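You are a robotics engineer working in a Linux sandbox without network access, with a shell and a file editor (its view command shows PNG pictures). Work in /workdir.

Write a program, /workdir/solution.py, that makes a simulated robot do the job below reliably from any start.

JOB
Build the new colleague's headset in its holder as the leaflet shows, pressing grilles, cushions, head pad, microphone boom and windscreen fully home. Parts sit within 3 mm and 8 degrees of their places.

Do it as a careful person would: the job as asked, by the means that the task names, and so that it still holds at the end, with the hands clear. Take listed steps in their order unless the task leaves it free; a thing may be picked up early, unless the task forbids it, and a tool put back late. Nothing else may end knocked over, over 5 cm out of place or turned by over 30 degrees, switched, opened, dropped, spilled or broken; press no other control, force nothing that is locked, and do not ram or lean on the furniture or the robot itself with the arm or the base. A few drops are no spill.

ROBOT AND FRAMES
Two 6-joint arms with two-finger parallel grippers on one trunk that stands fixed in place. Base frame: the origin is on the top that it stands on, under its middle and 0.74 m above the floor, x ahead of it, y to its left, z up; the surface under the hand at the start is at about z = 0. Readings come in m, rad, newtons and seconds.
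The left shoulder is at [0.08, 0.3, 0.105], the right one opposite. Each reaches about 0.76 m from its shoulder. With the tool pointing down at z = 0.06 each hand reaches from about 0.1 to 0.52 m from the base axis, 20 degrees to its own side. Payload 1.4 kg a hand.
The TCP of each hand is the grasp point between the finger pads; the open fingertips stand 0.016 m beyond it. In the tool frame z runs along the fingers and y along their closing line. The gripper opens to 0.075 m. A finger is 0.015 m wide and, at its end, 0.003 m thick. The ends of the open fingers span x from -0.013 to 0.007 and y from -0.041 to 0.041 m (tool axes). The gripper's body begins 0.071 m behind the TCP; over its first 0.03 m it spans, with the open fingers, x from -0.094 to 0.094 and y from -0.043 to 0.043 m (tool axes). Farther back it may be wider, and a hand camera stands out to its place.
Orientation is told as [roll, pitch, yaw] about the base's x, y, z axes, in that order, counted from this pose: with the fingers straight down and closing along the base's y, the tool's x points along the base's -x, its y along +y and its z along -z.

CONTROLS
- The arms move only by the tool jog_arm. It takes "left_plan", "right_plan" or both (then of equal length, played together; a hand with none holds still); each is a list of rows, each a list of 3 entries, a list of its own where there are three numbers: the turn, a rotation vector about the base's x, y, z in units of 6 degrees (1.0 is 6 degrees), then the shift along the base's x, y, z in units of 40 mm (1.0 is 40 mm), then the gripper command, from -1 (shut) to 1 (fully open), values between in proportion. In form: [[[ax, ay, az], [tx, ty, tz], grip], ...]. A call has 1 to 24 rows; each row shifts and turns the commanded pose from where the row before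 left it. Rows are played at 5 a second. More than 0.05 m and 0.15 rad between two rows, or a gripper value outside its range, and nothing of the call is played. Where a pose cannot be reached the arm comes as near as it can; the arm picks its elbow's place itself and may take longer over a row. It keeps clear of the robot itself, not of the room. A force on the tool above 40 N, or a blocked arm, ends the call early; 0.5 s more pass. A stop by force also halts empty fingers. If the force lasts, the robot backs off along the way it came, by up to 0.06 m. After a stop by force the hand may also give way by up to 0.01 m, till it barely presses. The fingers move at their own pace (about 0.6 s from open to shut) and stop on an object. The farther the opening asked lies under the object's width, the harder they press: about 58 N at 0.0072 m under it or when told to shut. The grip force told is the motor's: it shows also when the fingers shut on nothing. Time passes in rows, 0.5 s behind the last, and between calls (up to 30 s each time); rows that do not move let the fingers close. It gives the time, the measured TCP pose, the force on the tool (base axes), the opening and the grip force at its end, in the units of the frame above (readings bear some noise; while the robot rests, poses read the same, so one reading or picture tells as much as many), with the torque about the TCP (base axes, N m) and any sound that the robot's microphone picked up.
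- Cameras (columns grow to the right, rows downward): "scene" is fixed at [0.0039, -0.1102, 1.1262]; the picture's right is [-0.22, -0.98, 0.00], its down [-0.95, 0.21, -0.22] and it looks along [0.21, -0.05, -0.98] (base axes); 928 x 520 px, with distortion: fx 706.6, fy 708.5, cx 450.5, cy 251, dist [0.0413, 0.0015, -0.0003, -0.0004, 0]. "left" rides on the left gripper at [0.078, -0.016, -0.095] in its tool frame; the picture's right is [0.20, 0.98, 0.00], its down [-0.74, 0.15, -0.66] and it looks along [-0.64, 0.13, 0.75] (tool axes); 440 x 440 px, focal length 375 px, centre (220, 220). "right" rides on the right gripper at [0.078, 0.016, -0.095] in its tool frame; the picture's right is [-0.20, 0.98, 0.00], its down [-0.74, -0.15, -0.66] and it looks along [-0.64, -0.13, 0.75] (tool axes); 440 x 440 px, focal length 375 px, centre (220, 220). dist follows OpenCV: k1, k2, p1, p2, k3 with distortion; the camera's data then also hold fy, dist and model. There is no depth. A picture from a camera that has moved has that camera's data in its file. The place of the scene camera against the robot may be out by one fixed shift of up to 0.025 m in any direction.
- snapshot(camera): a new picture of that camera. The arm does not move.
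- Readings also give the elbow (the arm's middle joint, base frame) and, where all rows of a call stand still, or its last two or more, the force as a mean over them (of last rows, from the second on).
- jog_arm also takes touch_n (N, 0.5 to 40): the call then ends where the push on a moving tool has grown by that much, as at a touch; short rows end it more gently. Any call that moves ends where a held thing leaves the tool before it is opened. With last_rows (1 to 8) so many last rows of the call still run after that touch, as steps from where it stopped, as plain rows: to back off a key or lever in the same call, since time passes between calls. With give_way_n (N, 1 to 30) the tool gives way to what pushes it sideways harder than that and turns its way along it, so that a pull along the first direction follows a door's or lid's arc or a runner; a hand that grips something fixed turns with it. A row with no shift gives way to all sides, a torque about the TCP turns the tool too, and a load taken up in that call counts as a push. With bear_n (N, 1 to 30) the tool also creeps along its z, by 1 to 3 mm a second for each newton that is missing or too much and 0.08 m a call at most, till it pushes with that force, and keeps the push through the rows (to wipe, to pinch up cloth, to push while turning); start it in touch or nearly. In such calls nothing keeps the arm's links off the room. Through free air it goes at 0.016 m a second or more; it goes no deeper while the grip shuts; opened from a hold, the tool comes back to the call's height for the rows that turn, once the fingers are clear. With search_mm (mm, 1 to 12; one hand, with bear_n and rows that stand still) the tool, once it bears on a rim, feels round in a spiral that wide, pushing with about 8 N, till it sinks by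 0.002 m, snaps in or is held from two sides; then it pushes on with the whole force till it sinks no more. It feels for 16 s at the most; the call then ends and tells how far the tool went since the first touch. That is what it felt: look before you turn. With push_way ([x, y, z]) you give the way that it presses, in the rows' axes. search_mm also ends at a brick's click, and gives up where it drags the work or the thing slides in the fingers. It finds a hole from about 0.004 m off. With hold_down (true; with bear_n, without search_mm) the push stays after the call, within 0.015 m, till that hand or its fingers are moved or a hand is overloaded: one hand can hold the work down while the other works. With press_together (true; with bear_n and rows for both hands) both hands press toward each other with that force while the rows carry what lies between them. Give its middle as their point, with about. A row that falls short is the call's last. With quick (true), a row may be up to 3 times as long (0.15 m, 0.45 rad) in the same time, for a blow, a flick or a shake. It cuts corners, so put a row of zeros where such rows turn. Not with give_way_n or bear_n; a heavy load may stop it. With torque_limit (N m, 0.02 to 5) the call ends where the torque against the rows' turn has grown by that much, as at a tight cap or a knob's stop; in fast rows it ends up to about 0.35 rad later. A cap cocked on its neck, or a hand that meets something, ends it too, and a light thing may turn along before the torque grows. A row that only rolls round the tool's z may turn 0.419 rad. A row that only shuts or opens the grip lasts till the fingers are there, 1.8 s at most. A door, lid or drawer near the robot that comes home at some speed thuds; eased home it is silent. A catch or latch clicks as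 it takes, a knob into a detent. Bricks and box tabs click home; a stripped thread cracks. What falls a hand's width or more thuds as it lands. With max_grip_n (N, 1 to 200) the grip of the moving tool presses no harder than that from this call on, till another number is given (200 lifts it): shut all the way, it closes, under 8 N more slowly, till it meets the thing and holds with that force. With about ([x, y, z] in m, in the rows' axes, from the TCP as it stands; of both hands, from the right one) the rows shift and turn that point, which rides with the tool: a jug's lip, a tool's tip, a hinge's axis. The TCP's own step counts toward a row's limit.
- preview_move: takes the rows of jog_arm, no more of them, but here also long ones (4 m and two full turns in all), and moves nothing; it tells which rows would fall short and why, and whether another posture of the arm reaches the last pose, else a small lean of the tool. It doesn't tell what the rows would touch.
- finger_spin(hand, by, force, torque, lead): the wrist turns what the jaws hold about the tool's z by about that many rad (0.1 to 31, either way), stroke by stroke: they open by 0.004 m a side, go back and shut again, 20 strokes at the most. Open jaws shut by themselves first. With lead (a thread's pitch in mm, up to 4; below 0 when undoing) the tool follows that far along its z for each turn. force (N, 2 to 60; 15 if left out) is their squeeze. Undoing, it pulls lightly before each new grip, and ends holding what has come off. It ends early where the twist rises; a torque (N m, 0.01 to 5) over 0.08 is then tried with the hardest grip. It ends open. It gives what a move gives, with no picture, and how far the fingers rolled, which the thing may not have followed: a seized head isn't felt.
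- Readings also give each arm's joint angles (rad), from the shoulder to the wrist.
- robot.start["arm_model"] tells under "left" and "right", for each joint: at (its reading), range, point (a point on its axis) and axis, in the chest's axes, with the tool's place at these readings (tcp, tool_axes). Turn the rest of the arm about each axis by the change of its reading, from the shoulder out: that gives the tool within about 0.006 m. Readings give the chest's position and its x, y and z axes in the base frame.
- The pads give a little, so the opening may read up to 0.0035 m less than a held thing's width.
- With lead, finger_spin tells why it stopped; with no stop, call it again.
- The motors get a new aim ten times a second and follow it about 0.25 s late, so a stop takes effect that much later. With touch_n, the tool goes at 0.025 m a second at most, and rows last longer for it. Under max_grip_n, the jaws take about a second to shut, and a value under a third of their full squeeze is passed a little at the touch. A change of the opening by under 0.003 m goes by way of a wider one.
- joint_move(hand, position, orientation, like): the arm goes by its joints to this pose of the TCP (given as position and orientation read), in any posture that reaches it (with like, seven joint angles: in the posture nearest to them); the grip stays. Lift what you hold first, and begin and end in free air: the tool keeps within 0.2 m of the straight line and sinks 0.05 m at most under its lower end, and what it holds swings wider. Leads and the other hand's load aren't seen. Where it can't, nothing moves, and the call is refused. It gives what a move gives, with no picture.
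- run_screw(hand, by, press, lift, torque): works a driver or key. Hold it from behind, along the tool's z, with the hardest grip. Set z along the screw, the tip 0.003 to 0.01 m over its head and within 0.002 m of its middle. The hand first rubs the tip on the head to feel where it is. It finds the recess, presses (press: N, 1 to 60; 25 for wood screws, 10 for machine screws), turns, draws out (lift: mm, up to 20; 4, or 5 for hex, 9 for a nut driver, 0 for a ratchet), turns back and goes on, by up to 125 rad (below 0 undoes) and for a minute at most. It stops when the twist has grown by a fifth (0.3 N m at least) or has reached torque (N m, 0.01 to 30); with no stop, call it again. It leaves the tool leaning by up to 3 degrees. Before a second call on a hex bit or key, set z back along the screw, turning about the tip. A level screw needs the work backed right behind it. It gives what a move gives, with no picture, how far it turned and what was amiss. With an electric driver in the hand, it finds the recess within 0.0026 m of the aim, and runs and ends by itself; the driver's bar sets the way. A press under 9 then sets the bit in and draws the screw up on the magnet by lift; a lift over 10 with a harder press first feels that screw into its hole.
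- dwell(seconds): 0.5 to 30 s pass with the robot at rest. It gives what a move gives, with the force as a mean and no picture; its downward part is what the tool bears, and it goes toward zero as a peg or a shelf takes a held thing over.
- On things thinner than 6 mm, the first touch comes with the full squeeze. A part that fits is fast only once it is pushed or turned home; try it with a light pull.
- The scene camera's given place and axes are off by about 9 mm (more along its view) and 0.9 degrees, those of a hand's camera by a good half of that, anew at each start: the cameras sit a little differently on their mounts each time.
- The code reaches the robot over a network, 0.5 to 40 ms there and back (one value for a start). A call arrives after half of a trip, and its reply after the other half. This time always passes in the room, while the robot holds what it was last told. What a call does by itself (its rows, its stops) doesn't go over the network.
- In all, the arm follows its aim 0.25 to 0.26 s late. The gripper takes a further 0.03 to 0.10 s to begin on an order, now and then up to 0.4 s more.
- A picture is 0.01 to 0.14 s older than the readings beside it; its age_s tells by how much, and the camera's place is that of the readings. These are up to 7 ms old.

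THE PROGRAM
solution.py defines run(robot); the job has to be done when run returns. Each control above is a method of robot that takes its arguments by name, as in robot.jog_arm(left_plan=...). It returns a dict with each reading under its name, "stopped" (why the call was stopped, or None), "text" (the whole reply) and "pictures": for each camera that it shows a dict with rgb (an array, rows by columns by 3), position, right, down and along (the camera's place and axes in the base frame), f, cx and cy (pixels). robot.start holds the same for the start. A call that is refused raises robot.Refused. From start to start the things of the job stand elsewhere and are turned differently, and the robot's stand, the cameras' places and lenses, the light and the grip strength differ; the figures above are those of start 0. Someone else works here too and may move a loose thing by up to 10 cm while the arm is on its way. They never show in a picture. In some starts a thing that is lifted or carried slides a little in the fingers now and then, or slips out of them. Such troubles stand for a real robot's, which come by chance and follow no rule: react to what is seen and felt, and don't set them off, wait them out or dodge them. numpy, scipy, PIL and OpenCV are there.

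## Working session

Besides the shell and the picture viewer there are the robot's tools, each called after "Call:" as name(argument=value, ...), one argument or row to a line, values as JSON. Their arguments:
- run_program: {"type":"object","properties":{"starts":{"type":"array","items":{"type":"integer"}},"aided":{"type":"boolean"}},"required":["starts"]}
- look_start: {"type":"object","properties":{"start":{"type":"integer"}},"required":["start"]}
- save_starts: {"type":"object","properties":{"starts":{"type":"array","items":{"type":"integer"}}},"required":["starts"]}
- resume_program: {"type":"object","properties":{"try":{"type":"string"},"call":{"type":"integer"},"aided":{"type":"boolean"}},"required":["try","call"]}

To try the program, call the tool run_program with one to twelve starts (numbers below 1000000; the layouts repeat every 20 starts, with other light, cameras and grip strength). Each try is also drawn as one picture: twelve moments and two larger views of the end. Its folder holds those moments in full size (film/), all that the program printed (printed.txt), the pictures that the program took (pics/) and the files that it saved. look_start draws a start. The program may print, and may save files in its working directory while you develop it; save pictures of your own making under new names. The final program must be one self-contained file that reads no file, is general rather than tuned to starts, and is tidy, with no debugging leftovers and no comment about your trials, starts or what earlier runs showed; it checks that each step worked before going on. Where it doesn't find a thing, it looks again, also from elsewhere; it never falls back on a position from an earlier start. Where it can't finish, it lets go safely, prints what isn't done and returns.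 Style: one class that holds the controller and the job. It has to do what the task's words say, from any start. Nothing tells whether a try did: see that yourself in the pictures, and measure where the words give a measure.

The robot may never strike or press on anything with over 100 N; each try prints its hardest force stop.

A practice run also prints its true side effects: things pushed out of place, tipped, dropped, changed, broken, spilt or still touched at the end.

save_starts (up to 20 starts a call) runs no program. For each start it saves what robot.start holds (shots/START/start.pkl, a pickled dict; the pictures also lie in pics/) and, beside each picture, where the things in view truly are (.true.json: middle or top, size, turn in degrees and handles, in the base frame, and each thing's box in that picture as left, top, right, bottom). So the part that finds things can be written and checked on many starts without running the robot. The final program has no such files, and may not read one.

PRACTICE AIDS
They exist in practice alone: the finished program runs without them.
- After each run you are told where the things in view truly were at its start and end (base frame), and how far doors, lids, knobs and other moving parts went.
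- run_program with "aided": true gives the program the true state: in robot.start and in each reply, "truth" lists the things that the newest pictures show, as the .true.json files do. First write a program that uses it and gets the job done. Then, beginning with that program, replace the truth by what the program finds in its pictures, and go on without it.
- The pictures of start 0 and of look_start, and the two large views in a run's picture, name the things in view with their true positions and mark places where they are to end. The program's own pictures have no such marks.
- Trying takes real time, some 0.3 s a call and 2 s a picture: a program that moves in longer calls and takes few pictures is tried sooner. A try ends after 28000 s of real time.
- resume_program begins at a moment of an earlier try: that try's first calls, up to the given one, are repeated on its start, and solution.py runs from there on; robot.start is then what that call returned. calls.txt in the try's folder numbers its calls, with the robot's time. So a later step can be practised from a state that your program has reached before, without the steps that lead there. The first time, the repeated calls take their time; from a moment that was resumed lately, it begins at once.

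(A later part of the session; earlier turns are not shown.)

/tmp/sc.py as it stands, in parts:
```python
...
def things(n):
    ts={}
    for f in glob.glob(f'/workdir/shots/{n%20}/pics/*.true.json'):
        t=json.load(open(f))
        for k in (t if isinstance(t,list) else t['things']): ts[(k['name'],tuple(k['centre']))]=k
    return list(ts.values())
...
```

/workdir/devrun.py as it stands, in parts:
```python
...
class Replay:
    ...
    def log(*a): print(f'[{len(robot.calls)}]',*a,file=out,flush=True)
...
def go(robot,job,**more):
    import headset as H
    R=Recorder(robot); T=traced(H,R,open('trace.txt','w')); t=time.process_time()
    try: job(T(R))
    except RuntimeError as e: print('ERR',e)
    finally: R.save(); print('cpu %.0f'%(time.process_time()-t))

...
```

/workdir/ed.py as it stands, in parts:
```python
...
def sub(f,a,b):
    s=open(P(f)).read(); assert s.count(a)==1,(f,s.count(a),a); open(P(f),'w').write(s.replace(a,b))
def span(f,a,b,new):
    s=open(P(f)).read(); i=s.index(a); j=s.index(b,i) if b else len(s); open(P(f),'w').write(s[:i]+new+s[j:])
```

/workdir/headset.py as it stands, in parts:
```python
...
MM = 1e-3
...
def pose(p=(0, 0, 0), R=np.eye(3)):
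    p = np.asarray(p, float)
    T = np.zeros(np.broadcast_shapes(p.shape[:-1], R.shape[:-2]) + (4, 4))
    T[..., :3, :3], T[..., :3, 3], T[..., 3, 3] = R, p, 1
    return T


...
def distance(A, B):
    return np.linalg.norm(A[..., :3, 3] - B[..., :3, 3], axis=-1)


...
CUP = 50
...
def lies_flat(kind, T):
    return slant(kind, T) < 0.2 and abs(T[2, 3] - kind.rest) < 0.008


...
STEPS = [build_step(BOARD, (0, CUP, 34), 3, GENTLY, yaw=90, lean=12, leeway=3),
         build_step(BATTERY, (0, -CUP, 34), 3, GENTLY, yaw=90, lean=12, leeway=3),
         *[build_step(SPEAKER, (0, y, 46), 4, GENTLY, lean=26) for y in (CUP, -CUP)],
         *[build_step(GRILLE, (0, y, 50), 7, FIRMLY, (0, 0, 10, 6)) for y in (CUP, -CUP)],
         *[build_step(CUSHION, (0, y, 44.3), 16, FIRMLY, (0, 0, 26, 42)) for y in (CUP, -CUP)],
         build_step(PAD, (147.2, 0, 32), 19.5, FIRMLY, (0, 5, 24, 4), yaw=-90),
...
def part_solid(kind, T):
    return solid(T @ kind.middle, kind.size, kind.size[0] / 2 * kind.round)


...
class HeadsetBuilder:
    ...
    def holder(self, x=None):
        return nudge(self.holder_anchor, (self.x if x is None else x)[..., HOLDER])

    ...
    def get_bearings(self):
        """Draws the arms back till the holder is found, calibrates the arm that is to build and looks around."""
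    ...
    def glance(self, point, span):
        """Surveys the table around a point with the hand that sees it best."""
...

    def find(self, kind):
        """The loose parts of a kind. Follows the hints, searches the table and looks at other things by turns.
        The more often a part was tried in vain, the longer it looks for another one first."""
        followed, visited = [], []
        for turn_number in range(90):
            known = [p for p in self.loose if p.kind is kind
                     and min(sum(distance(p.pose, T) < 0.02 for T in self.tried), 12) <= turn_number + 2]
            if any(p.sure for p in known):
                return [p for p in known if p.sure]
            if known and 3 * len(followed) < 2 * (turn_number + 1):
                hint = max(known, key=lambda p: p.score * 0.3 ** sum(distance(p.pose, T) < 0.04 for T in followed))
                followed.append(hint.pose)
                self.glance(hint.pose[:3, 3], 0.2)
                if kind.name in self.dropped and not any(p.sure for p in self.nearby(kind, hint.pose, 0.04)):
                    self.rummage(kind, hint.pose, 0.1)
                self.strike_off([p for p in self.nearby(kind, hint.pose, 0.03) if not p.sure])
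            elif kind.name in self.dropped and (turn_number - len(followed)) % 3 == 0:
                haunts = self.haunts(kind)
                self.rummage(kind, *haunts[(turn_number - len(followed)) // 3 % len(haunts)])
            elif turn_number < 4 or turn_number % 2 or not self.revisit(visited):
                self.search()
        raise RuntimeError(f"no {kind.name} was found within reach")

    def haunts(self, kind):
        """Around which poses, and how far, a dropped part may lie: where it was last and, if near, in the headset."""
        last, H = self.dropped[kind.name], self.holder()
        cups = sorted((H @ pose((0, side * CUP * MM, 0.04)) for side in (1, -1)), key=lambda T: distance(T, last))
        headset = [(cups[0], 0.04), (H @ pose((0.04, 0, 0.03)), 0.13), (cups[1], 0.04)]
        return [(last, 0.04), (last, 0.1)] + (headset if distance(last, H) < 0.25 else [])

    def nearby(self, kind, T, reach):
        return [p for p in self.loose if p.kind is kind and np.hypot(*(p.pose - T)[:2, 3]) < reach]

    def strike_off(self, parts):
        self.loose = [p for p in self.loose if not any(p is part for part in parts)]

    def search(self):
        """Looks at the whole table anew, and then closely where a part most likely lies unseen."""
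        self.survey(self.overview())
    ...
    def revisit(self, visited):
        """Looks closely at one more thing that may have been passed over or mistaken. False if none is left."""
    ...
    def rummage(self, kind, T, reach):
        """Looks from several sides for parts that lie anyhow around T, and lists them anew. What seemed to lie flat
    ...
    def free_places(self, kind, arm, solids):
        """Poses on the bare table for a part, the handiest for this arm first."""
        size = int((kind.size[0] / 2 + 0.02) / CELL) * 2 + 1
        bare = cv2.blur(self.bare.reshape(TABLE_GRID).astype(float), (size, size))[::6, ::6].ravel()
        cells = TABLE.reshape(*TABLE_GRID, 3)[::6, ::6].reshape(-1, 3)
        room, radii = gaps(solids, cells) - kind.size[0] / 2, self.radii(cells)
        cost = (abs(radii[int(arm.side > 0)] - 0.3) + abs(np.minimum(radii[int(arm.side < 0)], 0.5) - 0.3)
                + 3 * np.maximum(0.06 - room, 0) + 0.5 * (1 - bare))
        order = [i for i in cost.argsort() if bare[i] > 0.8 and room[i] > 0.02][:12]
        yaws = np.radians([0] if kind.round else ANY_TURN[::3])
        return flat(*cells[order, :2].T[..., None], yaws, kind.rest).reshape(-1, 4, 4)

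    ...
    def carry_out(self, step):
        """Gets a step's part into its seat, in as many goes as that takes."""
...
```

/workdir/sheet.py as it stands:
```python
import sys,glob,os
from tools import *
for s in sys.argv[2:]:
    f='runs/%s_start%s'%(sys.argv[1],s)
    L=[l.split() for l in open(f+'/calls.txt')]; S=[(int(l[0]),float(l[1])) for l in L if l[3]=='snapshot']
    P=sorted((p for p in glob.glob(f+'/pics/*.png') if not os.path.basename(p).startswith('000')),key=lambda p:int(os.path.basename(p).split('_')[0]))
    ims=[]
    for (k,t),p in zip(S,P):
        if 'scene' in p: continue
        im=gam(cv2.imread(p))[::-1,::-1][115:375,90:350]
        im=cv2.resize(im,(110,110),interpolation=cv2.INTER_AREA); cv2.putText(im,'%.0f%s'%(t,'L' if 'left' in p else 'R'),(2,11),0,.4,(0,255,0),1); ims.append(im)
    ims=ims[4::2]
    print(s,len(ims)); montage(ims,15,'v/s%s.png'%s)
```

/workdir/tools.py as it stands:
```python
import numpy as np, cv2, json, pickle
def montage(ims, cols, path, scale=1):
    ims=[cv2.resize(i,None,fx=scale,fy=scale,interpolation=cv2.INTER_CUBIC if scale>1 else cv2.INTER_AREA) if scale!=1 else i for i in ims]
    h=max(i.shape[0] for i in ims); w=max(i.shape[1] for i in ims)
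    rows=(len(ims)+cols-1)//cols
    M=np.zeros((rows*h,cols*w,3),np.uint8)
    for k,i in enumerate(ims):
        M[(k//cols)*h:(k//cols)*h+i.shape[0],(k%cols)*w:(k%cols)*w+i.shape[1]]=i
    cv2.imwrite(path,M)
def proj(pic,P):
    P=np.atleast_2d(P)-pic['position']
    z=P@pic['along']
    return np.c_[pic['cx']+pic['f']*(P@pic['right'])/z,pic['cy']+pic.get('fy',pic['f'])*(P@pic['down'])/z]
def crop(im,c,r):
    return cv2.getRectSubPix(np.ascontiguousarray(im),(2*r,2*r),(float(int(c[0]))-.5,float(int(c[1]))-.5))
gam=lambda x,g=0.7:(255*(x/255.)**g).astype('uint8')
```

View /workdir/v/a.png

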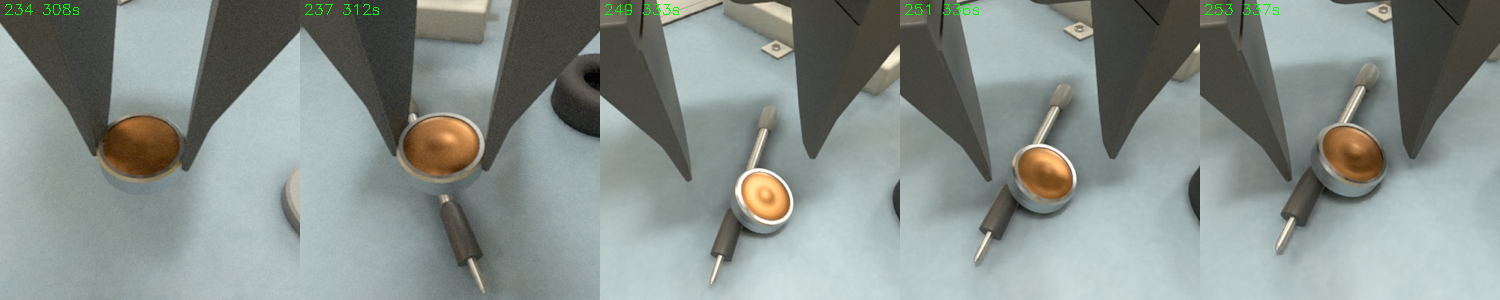

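```bash
cd /workdir && python3 - <<'E'
from ed import *
span('6_','    def find(self, kind):','    def nearby(self','''    def find(self, kind):
        """The loose parts of a kind. By turns it follows the hints, searches the table, rummages and looks at other
        things. The more often a part was tried in vain, the longer it looks for another one first."""
        followed, visited, rummaged = [], [], []
        for turn_number in range(90):
            known = [p for p in self.loose if p.kind is kind
                     and min(sum(distance(p.pose, T) < 0.02 for T in self.tried), 12) <= turn_number + 2]
            idle = turn_number - len(followed)
            doubtful = [T for T in followed if all(distance(T, other) > 0.03 for other in rummaged)]
            if any(p.sure for p in known):
                return [p for p in known if p.sure]
            if known and 3 * len(followed) < 2 * (turn_number + 1):
                hint = max(known, key=lambda p: p.score * 0.3 ** sum(distance(p.pose, T) < 0.04 for T in followed))
                followed.append(hint.pose)
                self.glance(hint.pose[:3, 3], 0.2)
                if kind.name in self.dropped and not any(p.sure for p in self.nearby(kind, hint.pose, 0.04)):
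                    self.rummage(kind, hint.pose, 0.1)
                self.strike_off([p for p in self.nearby(kind, hint.pose, 0.03) if not p.sure])
            elif idle % 3 == 0 and kind.name in self.dropped:
                haunts = self.haunts(kind)
                self.rummage(kind, *haunts[idle // 3 % len(haunts)])
            elif idle % 3 == 0 and idle and doubtful:
                rummaged.append(doubtful[0])
                for part in self.rummage(kind, doubtful[0], 0.04):
                    if not lies_flat(kind, part.pose):
                        self.dropped[kind.name] = part.pose
            elif turn_number < 4 or turn_number % 2 or not self.revisit(visited):
                self.search()
        raise RuntimeError(f"no {kind.name} was found within reach")

    def haunts(self, kind):
        """Around which poses, and how far, a dropped part may lie: where it was last and, if near, in the headset."""
        last, H = self.dropped[kind.name], self.holder()
        cups = sorted((H @ pose((0, side * CUP * MM, 0.04)) for side in (1, -1)), key=lambda T: distance(T, last))
        headset = [(cups[0], 0.04), (H @ pose((0.04, 0, 0.03)), 0.13), (cups[1], 0.04)]
        return [(last, 0.04), (last, 0.1)] + (headset if distance(last, H) < 0.25 else [])

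''')
sub('6_','''        """Poses on the bare table for a part, the handiest for this arm first."""
''','''        """Poses on the bare table for a part, clear of all hints of other parts; the handiest for this arm first."""
        solids = solids + [part_solid(p.kind, p.pose) for p in self.loose if not p.sure]
''')
E
sh mk.sh; awk 'length>120' headset.py | wc -l; grep -n "def fit_in_views" -A30 src/3_pictures.py | grep -n "Record"; grep -n "def part_solid" -A4 src/*.py
cat > solution.py <<'E'
import sys; sys.path.insert(0,'/workdir')
from devrun import *
import headset as H
def job(b):
    b.reading={**b.reading,"pictures":b.robot.snapshot(camera="scene")["pictures"]}; b.get_bearings(); b.mounted=H.STEPS[:3]
    b.log('LOOSE',[(p.kind.name,p.pose[:2,3].round(3),round(p.score,2),p.sure) for p in b.loose])
    old=type(b).look
    def la(s,*a):
        if len(s.robot.calls)>230: raise RuntimeError('enough')
        return old(s,*a)
    type(b).look=la
    b.carry_out(H.STEPS[3])
def run(robot): go(robot,job)
E
```

```text
0
12:355-    return Record(kind=kind, pose=T, score=score, sure=True)
src/2_shapes.py:285:def part_solid(kind, T):
src/2_shapes.py-286-    return solid(T @ kind.middle, kind.size, kind.size[0] / 2 * kind.round)
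src/2_shapes.py-287-
src/2_shapes.py-288-
src/2_shapes.py-289-def gaps(solids, points):
```

Call:
resume_program(
  try="064_start156",
  call=268,
)

```text
start 156: the program ran to its end; ended at 679 s after 182 calls; force stops 0; side effects: none; picture: runs/065_start156/film.png
truly, at the start (base frame, m): radio board middle [0.158, -0.244, 0.006], turned -88.0 degrees; headset battery middle [0.2, -0.293, 0.006], turned -145.0 degrees; speaker middle [0.289, 0.229, 0.006], turned -23.0 degrees; speaker middle [0.03, -0.471, 0.006], turned 110.0 degrees; speaker grille middle [0.214, 0.165, 0.005], turned 19.0 degrees; ear cushion middle [0.162, -0.037, 0.013], turned -17.0 degrees; speaker grille middle [0.268, -0.427, 0.005], turned 15.0 degrees; ear cushion middle [0.133, -0.619, 0.013], turned 46.0 degrees; head pad middle [0.462, -0.517, 0.012], turned -18.0 degrees; microphone boom middle [0.256, 0.035, 0.006], turned 32.0 degrees; foam windscreen middle [0.403, -0.455, 0.011], turned 9.0 degrees
truly, at the end (base frame, m): speaker middle [0.279, -0.249, 0.053], turned -154.0 degrees; speaker middle [0.28, -0.149, 0.052], turned 161.0 degrees; speaker grille middle [0.214, 0.165, 0.005], turned 19.0 degrees; ear cushion middle [0.162, -0.037, 0.013], turned -17.0 degrees; ear cushion middle [0.133, -0.619, 0.013], turned 46.0 degrees; head pad middle [0.462, -0.517, 0.012], turned -18.0 degrees; microphone boom middle [0.255, 0.036, 0.006], turned 31.0 degrees; foam windscreen middle [0.403, -0.455, 0.011], turned 9.0 degrees; headset frame middle [0.334, -0.2, 0.041], turned -90.0 degrees; leaflet middle [0.565, -0.133, 0.133], turned -90.0 degrees
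cpu 55
```

```bash
cd /workdir && grep -v "learn\|  work\|press " runs/065_start156/trace.txt | cut -c1-900 | tail -60
```

```text
[5] > calibrate right
[18] < calibrate True
[21] LOOSE [('grille', array([0.223, 0.168]), np.float64(1.0), False), ('grille', array([ 0.274, -0.421]), np.float64(1.0), False), ('cushion', array([ 0.169, -0.034]), np.float64(1.0), False), ('head pad', array([ 0.463, -0.512]), np.float64(1.0), False), ('windscreen', array([0.248, 0.048]), np.float64(1.0), False), ('windscreen', array([ 0.408, -0.449]), np.float64(1.0), False), ('grille', array([ 0.059, -0.221]), np.float64(0.95), False), ('speaker', array([ 0.409, -0.451]), np.float64(0.88), False), ('microphone boom', array([ 0.095, -0.237]), np.float64(0.87), False), ('cushion', array([ 0.136, -0.608]), np.float64(0.84), False), ('microphone boom', array([0.259, 0.039]), np.float64(0.79), False), ('microphone boom', array([ 0.147, -0.288]), np.float64(0.77), False), ('microphone boom', array([ 0.332, -0.569]), np.float64(0.77), False), ('speaker', array([0.247, 0.045]), np.float64
[21] > carry_out speaker
[21] > glance 
[25] < glance None
[25] > glance 
[29] < glance None
[29] > search 
[30] > glance 
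[34] < glance None
[34] < search None
[34] > search 
[35] > glance 
[39] < glance None
[39] < search None
[40] > glance 
[44] < glance None
[44] > rummage speaker 
[55]   LOCATE speaker 0.04 3 | -40 [ 120. -257.   24.] slant 130
[56] > glance 
[60] < glance None
[60] > search 
[61] > glance 
[61] > calibrate left
[74] < calibrate True
[77] < glance None
[77] < search None
[77] > rummage speaker 
[87]   LOCATE speaker 0.04 3 | 79 [-44. 243.   9.] slant 23
[87] > rummage speaker 
[98]   LOCATE speaker 0.035 3 | 76 [-44. 243.   8.] slant 22
[98] > salvage speaker
[98] STATE v3_98
[98]   SALVAGE cost -0.61 left w 36 open 50 tilt 6
[111]   BACK True stayed 0.00 came 0.00 moved 6.1 w 34.6
[113] > put_down left
[119]   LETGO slant 2 w 34.6
[121] < put_down None
[121] < salvage None
[121] > rummage speaker 
[131]   LOCATE speaker 0.035 3 | 56 [-156.  300.    0.] slant 4
[131] > pick right speaker
[143]   FEEL True shift 2.0 tip now 1.7 F [0.5, -0.7, 7.8] mount [ 0.2 -0.  -0.1]
[152] < pick True
[152] STATE s3_152
[152] > mount right speaker
[156] > line_up right speaker
[168] < line_up True
[168] > push_home right speaker
[176] < push_home True
[180]   BACK True stayed 0.46 came 0.17 moved 5.8 w 41.6
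[182]   CHECK True speaker 0.44 [-1.1  1.4  0. ]
[182] < mount True
[182] < carry_out None
```

```bash
cd /workdir && cp headset.py headset066.py && cp headset.py solution.py && python3 -c "import ast;ast.parse(open('solution.py').read())" && grep -c "^class " solution.py && tail -4 solution.py
```

```text
1


def run(robot):
    HeadsetBuilder(robot).build()
```

Call:
run_program(
  starts=[158,159,160,161,162,163,164,165,174,176],
)

```text
start 158: the program ran to its end; ended at 760 s after 599 calls; force stops 0; side effects: none; picture: runs/066_start158/film.png
truly, at the start (base frame, m): radio board middle [0.353, 0.016, 0.006], turned 128.0 degrees; headset battery middle [0.255, -0.457, 0.006], turned -43.0 degrees; speaker middle [0.42, 0.016, 0.006], turned 30.0 degrees; speaker middle [0.183, -0.363, 0.006], turned -168.0 degrees; speaker grille middle [0.133, 0.118, 0.005], turned -68.0 degrees; ear cushion middle [0.329, 0.268, 0.013], turned 176.0 degrees; speaker grille middle [0.074, -0.479, 0.005], turned 174.0 degrees; ear cushion middle [0.288, -0.648, 0.013], turned 18.0 degrees; head pad middle [0.209, -0.533, 0.012], turned -113.0 degrees; microphone boom middle [0.255, -0.001, 0.006], turned 0.0 degrees; foam windscreen middle [0.424, -0.605, 0.011], turned 10.0 degrees; headset frame middle [0.334, -0.2, 0.041], turned -90.0 degrees
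truly, at the end (base frame, m): speaker grille middle [0.281, -0.25, 0.055], turned -30.0 degrees; ear cushion middle [0.281, -0.25, 0.057], turned 170.0 degrees; speaker grille middle [0.281, -0.15, 0.055], turned -120.0 degrees; ear cushion middle [0.281, -0.15, 0.057], turned 85.0 degrees; head pad middle [0.429, -0.2, 0.044], turned -90.0 degrees; microphone boom middle [0.183, -0.15, 0.036], turned -91.0 degrees; foam windscreen middle [0.122, -0.15, 0.035], turned -90.0 degrees; headset frame middle [0.335, -0.2, 0.041], turned -90.0 degrees

start 159: the program ran to its end; ended at 925 s after 743 calls; force stops 0; side effects: none; picture: runs/066_start159/film.png
truly, at the start (base frame, m): radio board middle [0.146, 0.231, 0.006], turned -84.0 degrees; headset battery middle [0.268, -0.46, 0.006], turned 116.0 degrees; speaker middle [0.27, 0.141, 0.006], turned 167.0 degrees; speaker middle [0.498, -0.605, 0.006], turned 105.0 degrees; speaker grille middle [0.061, -0.16, 0.005], turned -114.0 degrees; ear cushion middle [0.237, -0.023, 0.013], turned 179.0 degrees; speaker grille middle [0.226, -0.599, 0.005], turned -33.0 degrees; ear cushion middle [0.124, -0.503, 0.013], turned 43.0 degrees; head pad middle [0.267, -0.392, 0.012], turned 7.0 degrees; microphone boom middle [0.388, 0.092, 0.006], turned -3.0 degrees; foam windscreen middle [0.357, -0.466, 0.011], turned 1.0 degrees; headset frame middle [0.284, -0.2, 0.041], turned -90.0 degrees
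truly, at the end (base frame, m): speaker grille middle [0.23, -0.25, 0.055], turned -91.0 degrees; ear cushion middle [0.231, -0.15, 0.057], turned 140.0 degrees; speaker grille middle [0.231, -0.15, 0.055], turned 60.0 degrees; ear cushion middle [0.23, -0.25, 0.057], turned 44.0 degrees; head pad middle [0.378, -0.201, 0.044], turned -91.0 degrees; microphone boom middle [0.133, -0.149, 0.036], turned -91.0 degrees; foam windscreen middle [0.072, -0.148, 0.035], turned -91.0 degrees; headset frame middle [0.285, -0.201, 0.041], turned -91.0 degrees

start 160: the program ran to its end; ended at 736 s after 561 calls; force stops 0; side effects: none; picture: runs/066_start160/film.png
truly, at the start (base frame, m): radio board middle [0.294, 0.209, 0.006], turned 70.0 degrees; headset battery middle [0.373, -0.406, 0.006], turned 91.0 degrees; speaker middle [0.373, 0.339, 0.006], turned 99.0 degrees; speaker middle [0.272, -0.261, 0.006], turned 34.0 degrees; speaker grille middle [0.101, 0.068, 0.005], turned 65.0 degrees; ear cushion middle [0.139, 0.199, 0.013], turned -45.0 degrees; speaker grille middle [0.243, -0.574, 0.005], turned -105.0 degrees; ear cushion middle [0.135, -0.112, 0.013], turned -117.0 degrees; head pad middle [0.168, -0.237, 0.012], turned -25.0 degrees; microphone boom middle [0.302, 0.12, 0.006], turned 36.0 degrees; foam windscreen middle [0.467, -0.447, 0.011], turned 38.0 degrees; headset frame middle [0.334, -0.1, 0.041], turned -90.0 degrees; leaflet middle [0.567, -0.124, 0.133], turned -88.0 degrees
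truly, at the end (base frame, m): speaker grille middle [0.281, -0.05, 0.055], turned 60.0 degrees; ear cushion middle [0.281, -0.05, 0.057], turned 15.0 degrees; speaker grille middle [0.281, -0.15, 0.055], turned -100.0 degrees; ear cushion middle [0.281, -0.15, 0.057], turned -159.0 degrees; head pad middle [0.428, -0.101, 0.044], turned -91.0 degrees; microphone boom middle [0.184, -0.049, 0.036], turned -91.0 degrees; foam windscreen middle [0.122, -0.048, 0.035], turned -91.0 degrees; headset frame middle [0.335, -0.1, 0.041], turned -90.0 degrees

start 161: the program ran to its end; ended at 1019 s after 829 calls; force stops 0; side effects: none; picture: runs/066_start161/film.png
truly, at the start (base frame, m): radio board middle [0.369, 0.24, 0.006], turned -172.0 degrees; headset battery middle [0.117, -0.436, 0.006], turned -67.0 degrees; speaker middle [0.382, -0.357, 0.006], turned -172.0 degrees; speaker grille middle [0.326, 0.024, 0.005], turned 168.0 degrees; ear cushion middle [0.534, 0.11, 0.013], turned 172.0 degrees; speaker grille middle [0.181, -0.111, 0.005], turned -117.0 degrees; ear cushion middle [0.555, -0.494, 0.013], turned -7.0 degrees; head pad middle [0.214, -0.294, 0.012], turned 150.0 degrees; microphone boom middle [0.269, 0.148, 0.006], turned -2.0 degrees; foam windscreen middle [0.239, -0.469, 0.011], turned -7.0 degrees; headset frame middle [0.334, -0.15, 0.041], turned -90.0 degrees; leaflet middle [0.573, -0.183, 0.133], turned -88.0 degrees
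truly, at the end (base frame, m): ear cushion middle [0.281, -0.2, 0.057], turned -9.0 degrees; speaker grille middle [0.281, -0.1, 0.055], turned -160.0 degrees; ear cushion middle [0.281, -0.1, 0.057], turned 102.0 degrees; head pad middle [0.428, -0.15, 0.044], turned -90.0 degrees; microphone boom middle [0.183, -0.101, 0.037], turned -89.0 degrees; foam windscreen middle [0.122, -0.102, 0.038], turned -89.0 degrees; headset frame middle [0.335, -0.15, 0.041], turned -90.0 degrees

start 162: the program ran to its end; ended at 787 s after 660 calls; force stops 0; side effects: none; picture: runs/066_start162/film.png
truly, at the start (base frame, m): radio board middle [0.455, 0.187, 0.006], turned -35.0 degrees; headset battery middle [0.392, -0.28, 0.006], turned 0.0 degrees; speaker middle [0.31, 0.039, 0.006], turned 45.0 degrees; speaker middle [0.083, -0.499, 0.006], turned -40.0 degrees; speaker grille middle [0.44, 0.078, 0.005], turned -23.0 degrees; ear cushion middle [0.181, 0.213, 0.013], turned 101.0 degrees; speaker grille middle [0.159, -0.099, 0.005], turned 78.0 degrees; ear cushion middle [0.314, -0.351, 0.013], turned -40.0 degrees; head pad middle [0.262, -0.572, 0.012], turned -179.0 degrees; microphone boom middle [0.291, 0.22, 0.006], turned 26.0 degrees; foam windscreen middle [0.411, -0.539, 0.011], turned 0.0 degrees; leaflet middle [0.573, -0.284, 0.133], turned -91.0 degrees; headset frame middle [0.334, -0.15, 0.041], turned -90.0 degrees
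truly, at the end (base frame, m): speaker grille middle [0.28, -0.1, 0.055], turned 19.0 degrees; ear cushion middle [0.28, -0.2, 0.057], turned -42.0 degrees; speaker grille middle [0.28, -0.2, 0.055], turned 70.0 degrees; ear cushion middle [0.28, -0.1, 0.057], turned -28.0 degrees; head pad middle [0.428, -0.15, 0.044], turned -91.0 degrees; microphone boom middle [0.183, -0.1, 0.036], turned -90.0 degrees; foam windscreen middle [0.122, -0.101, 0.035], turned -90.0 degrees; headset frame middle [0.334, -0.15, 0.041], turned -90.0 degrees

start 163: the program ran to its end; ended at 935 s after 742 calls; force stops 0; side effects: none; picture: runs/066_start163/film.png
truly, at the start (base frame, m): radio board middle [0.293, 0.061, 0.006], turned 81.0 degrees; headset battery middle [0.22, -0.308, 0.006], turned -114.0 degrees; speaker middle [0.201, 0.016, 0.006], turned 159.0 degrees; speaker middle [0.624, -0.327, 0.006], turned 98.0 degrees; speaker grille middle [0.225, -0.212, 0.005], turned -178.0 degrees; ear cushion middle [0.287, 0.214, 0.013], turned -88.0 degrees; speaker grille middle [0.274, -0.344, 0.005], turned -103.0 degrees; ear cushion middle [0.566, -0.244, 0.013], turned -96.0 degrees; head pad middle [0.462, -0.276, 0.012], turned -79.0 degrees; microphone boom middle [0.099, 0.11, 0.006], turned 72.0 degrees; foam windscreen middle [0.719, -0.221, 0.011], turned 6.0 degrees; headset frame middle [0.378, -0.117, 0.041], turned -45.0 degrees; leaflet middle [0.565, 0.043, 0.133], turned -44.0 degrees
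truly, at the end (base frame, m): speaker grille middle [0.374, -0.192, 0.055], turned -137.0 degrees; ear cushion middle [0.305, -0.119, 0.057], turned 174.0 degrees; speaker grille middle [0.305, -0.119, 0.055], turned -106.0 degrees; ear cushion middle [0.374, -0.192, 0.057], turned -75.0 degrees; head pad middle [0.446, -0.054, 0.044], turned -47.0 degrees; microphone boom middle [0.234, -0.186, 0.038], turned -47.0 degrees; foam windscreen middle [0.189, -0.228, 0.038], turned 133.0 degrees; headset frame middle [0.379, -0.118, 0.041], turned -47.0 degrees

start 164: the program ran to its end; ended at 777 s after 647 calls; force stops 0; side effects: none; picture: runs/066_start164/film.png
truly, at the start (base frame, m): radio board middle [0.117, 0.174, 0.006], turned -33.0 degrees; headset battery middle [0.133, -0.356, 0.006], turned 68.0 degrees; speaker middle [0.214, 0.065, 0.006], turned -63.0 degrees; speaker middle [0.248, -0.306, 0.006], turned 33.0 degrees; speaker grille middle [0.353, 0.169, 0.005], turned -104.0 degrees; ear cushion middle [0.1, -0.012, 0.013], turned 13.0 degrees; speaker grille middle [0.177, -0.182, 0.005], turned 36.0 degrees; ear cushion middle [0.284, -0.51, 0.013], turned 104.0 degrees; head pad middle [0.401, -0.375, 0.012], turned 122.0 degrees; microphone boom middle [0.296, 0.275, 0.006], turned -32.0 degrees; foam windscreen middle [0.253, -0.439, 0.011], turned 3.0 degrees; headset frame middle [0.334, -0.1, 0.041], turned -90.0 degrees; leaflet middle [0.589, -0.1, 0.133], turned -90.0 degrees
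truly, at the end (base frame, m): speaker grille middle [0.279, -0.15, 0.055], turned 138.0 degrees; ear cushion middle [0.281, -0.05, 0.057], turned -23.0 degrees; speaker grille middle [0.281, -0.05, 0.055], turned -22.0 degrees; ear cushion middle [0.279, -0.15, 0.057], turned 157.0 degrees; head pad middle [0.427, -0.104, 0.044], turned -91.0 degrees; microphone boom middle [0.184, -0.047, 0.037], turned -92.0 degrees; foam windscreen middle [0.123, -0.044, 0.037], turned -92.0 degrees; headset frame middle [0.334, -0.101, 0.041], turned -91.0 degrees

start 165: the program ran to its end; ended at 1183 s after 896 calls; force stops 0; side effects: none; picture: runs/066_start165/film.png
truly, at the start (base frame, m): radio board middle [0.762, 0.395, 0.006], turned -150.0 degrees; headset battery middle [0.132, 0.162, 0.006], turned 72.0 degrees; speaker middle [0.787, 0.318, 0.006], turned -172.0 degrees; speaker middle [0.179, 0.138, 0.006], turned 33.0 degrees; speaker grille middle [0.232, 0.226, 0.005], turned 148.0 degrees; ear cushion middle [0.433, 0.346, 0.013], turned 69.0 degrees; speaker grille middle [0.194, 0.043, 0.005], turned 152.0 degrees; ear cushion middle [-0.026, -0.135, 0.013], turned -147.0 degrees; head pad middle [0.164, -0.054, 0.012], turned 165.0 degrees; microphone boom middle [0.604, 0.237, 0.006], turned -37.0 degrees; foam windscreen middle [0.161, -0.229, 0.011], turned -70.0 degrees; headset frame middle [0.378, 0.117, 0.041], turned -135.0 degrees; leaflet middle [0.558, -0.063, 0.133], turned -135.0 degrees
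truly, at the end (base frame, m): speaker grille middle [0.376, 0.19, 0.055], turned 94.0 degrees; ear cushion middle [0.376, 0.19, 0.057], turned 33.0 degrees; speaker grille middle [0.304, 0.12, 0.055], turned 145.0 degrees; ear cushion middle [0.304, 0.12, 0.057], turned -138.0 degrees; head pad middle [0.444, 0.05, 0.044], turned -136.0 degrees; microphone boom middle [0.307, 0.26, 0.037], turned -137.0 degrees; foam windscreen middle [0.264, 0.303, 0.036], turned -136.0 degrees; headset frame middle [0.378, 0.116, 0.041], turned -135.0 degrees

start 174: the program ran to its end; ended at 1021 s after 765 calls; force stops 0; side effects: none; picture: runs/066_start174/film.png
truly, at the start (base frame, m): radio board middle [0.117, 0.016, 0.006], turned 38.0 degrees; headset battery middle [0.176, -0.152, 0.006], turned -87.0 degrees; speaker middle [0.088, -0.053, 0.006], turned 51.0 degrees; speaker middle [0.686, -0.154, 0.006], turned -3.0 degrees; speaker grille middle [0.233, 0.213, 0.005], turned 12.0 degrees; ear cushion middle [0.164, 0.133, 0.013], turned 56.0 degrees; speaker grille middle [0.425, -0.243, 0.005], turned 60.0 degrees; ear cushion middle [0.482, -0.155, 0.013], turned 180.0 degrees; head pad middle [0.134, -0.124, 0.012], turned -148.0 degrees; microphone boom middle [0.058, 0.132, 0.006], turned 56.0 degrees; foam windscreen middle [0.536, -0.381, 0.011], turned 82.0 degrees; headset frame middle [0.307, -0.046, 0.041], turned -45.0 degrees; leaflet middle [0.536, 0.066, 0.133], turned -47.0 degrees
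truly, at the end (base frame, m): speaker grille middle [0.234, -0.049, 0.055], turned -25.0 degrees; ear cushion middle [0.305, -0.119, 0.057], turned 77.0 degrees; ear cushion middle [0.234, -0.049, 0.057], turned -105.0 degrees; head pad middle [0.374, 0.02, 0.044], turned -45.0 degrees; microphone boom middle [0.166, -0.118, 0.038], turned -44.0 degrees; foam windscreen middle [0.123, -0.162, 0.038], turned -44.0 degrees

start 176: the program ran to its end; ended at 1063 s after 777 calls; force stops 0; side effects: none; picture: runs/066_start176/film.png
truly, at the start (base frame, m): radio board middle [0.158, -0.244, 0.006], turned -88.0 degrees; headset battery middle [0.2, -0.293, 0.006], turned -145.0 degrees; speaker middle [0.289, 0.229, 0.006], turned -23.0 degrees; speaker middle [0.03, -0.471, 0.006], turned 110.0 degrees; speaker grille middle [0.214, 0.165, 0.005], turned 19.0 degrees; ear cushion middle [0.162, -0.037, 0.013], turned -17.0 degrees; speaker grille middle [0.268, -0.427, 0.005], turned 15.0 degrees; ear cushion middle [0.133, -0.619, 0.013], turned 46.0 degrees; head pad middle [0.462, -0.517, 0.012], turned -18.0 degrees; microphone boom middle [0.256, 0.035, 0.006], turned 32.0 degrees; foam windscreen middle [0.403, -0.455, 0.011], turned 9.0 degrees
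truly, at the end (base frame, m): speaker grille middle [0.279, -0.25, 0.055], turned 69.0 degrees; ear cushion middle [0.281, -0.15, 0.057], turned -17.0 degrees; speaker grille middle [0.281, -0.15, 0.055], turned 48.0 degrees; ear cushion middle [0.279, -0.25, 0.057], turned 13.0 degrees; head pad middle [0.427, -0.204, 0.044], turned -92.0 degrees; microphone boom middle [0.184, -0.147, 0.036], turned -93.0 degrees; foam windscreen middle [0.123, -0.145, 0.034], turned -93.0 degrees; headset frame middle [0.334, -0.201, 0.041], turned -92.0 degrees
```

```bash
cd /workdir && cmp solution.py headset066.py && for s in 158 159 160 161 162 163 164 165 174 176; do echo $s $(ls runs/066_start$s/pics/*scene.png | wc -l) "[$(cat runs/066_start$s/printed.txt)]"; done; python3 sheet.py 066 158 159 160 161 162 163 164 165 174 176
python3 - <<'E'
import cv2,glob,numpy as np
from tools import *
ims=[]
for s in (158,159,160,161,162,163,164,165,174,176):
    im=cv2.imread('runs/066_start%d/film.png'%s)[600:1000,0:640]
    p=sorted(glob.glob('runs/066_start%d/film/*.png'%s))[-1]; f=cv2.imread(p)
    m=(im[...,0]>200)&(im[...,2]>200)&(im[...,1]<90); y,x=np.nonzero(m); k=f.shape[1]/640
    cx=int((x.min()+x.max())/2*k); cy=int(((y.min()+y.max())/2-20)*k); h=105
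    f=cv2.copyMakeBorder(f,h,h,h,h,0); c=cv2.resize(gam(f[cy:cy+2*h,cx:cx+2*h]),(380,380),interpolation=cv2.INTER_CUBIC)
    cv2.putText(c,str(s),(4,18),0,.7,(0,255,0),2); ims.append(c)
montage(ims,5,'v/ends.png')
for a,b in ((158,159),(160,161),(162,163),(164,165),(174,176)):
    cv2.imwrite('v/p%d.png'%a,np.vstack([cv2.imread('v/s%d.png'%a),np.full((8,1650,3),255,np.uint8),cv2.imread('v/s%d.png'%b)]))
E
```

```text
158 5 []
159 3 []
160 4 []
161 8 []
162 2 []
163 4 []
164 9 []
165 8 []
174 4 []
176 13 []
158 104
159 132
160 96
161 147
162 119
163 133
164 112
165 149
174 125
176 126
```

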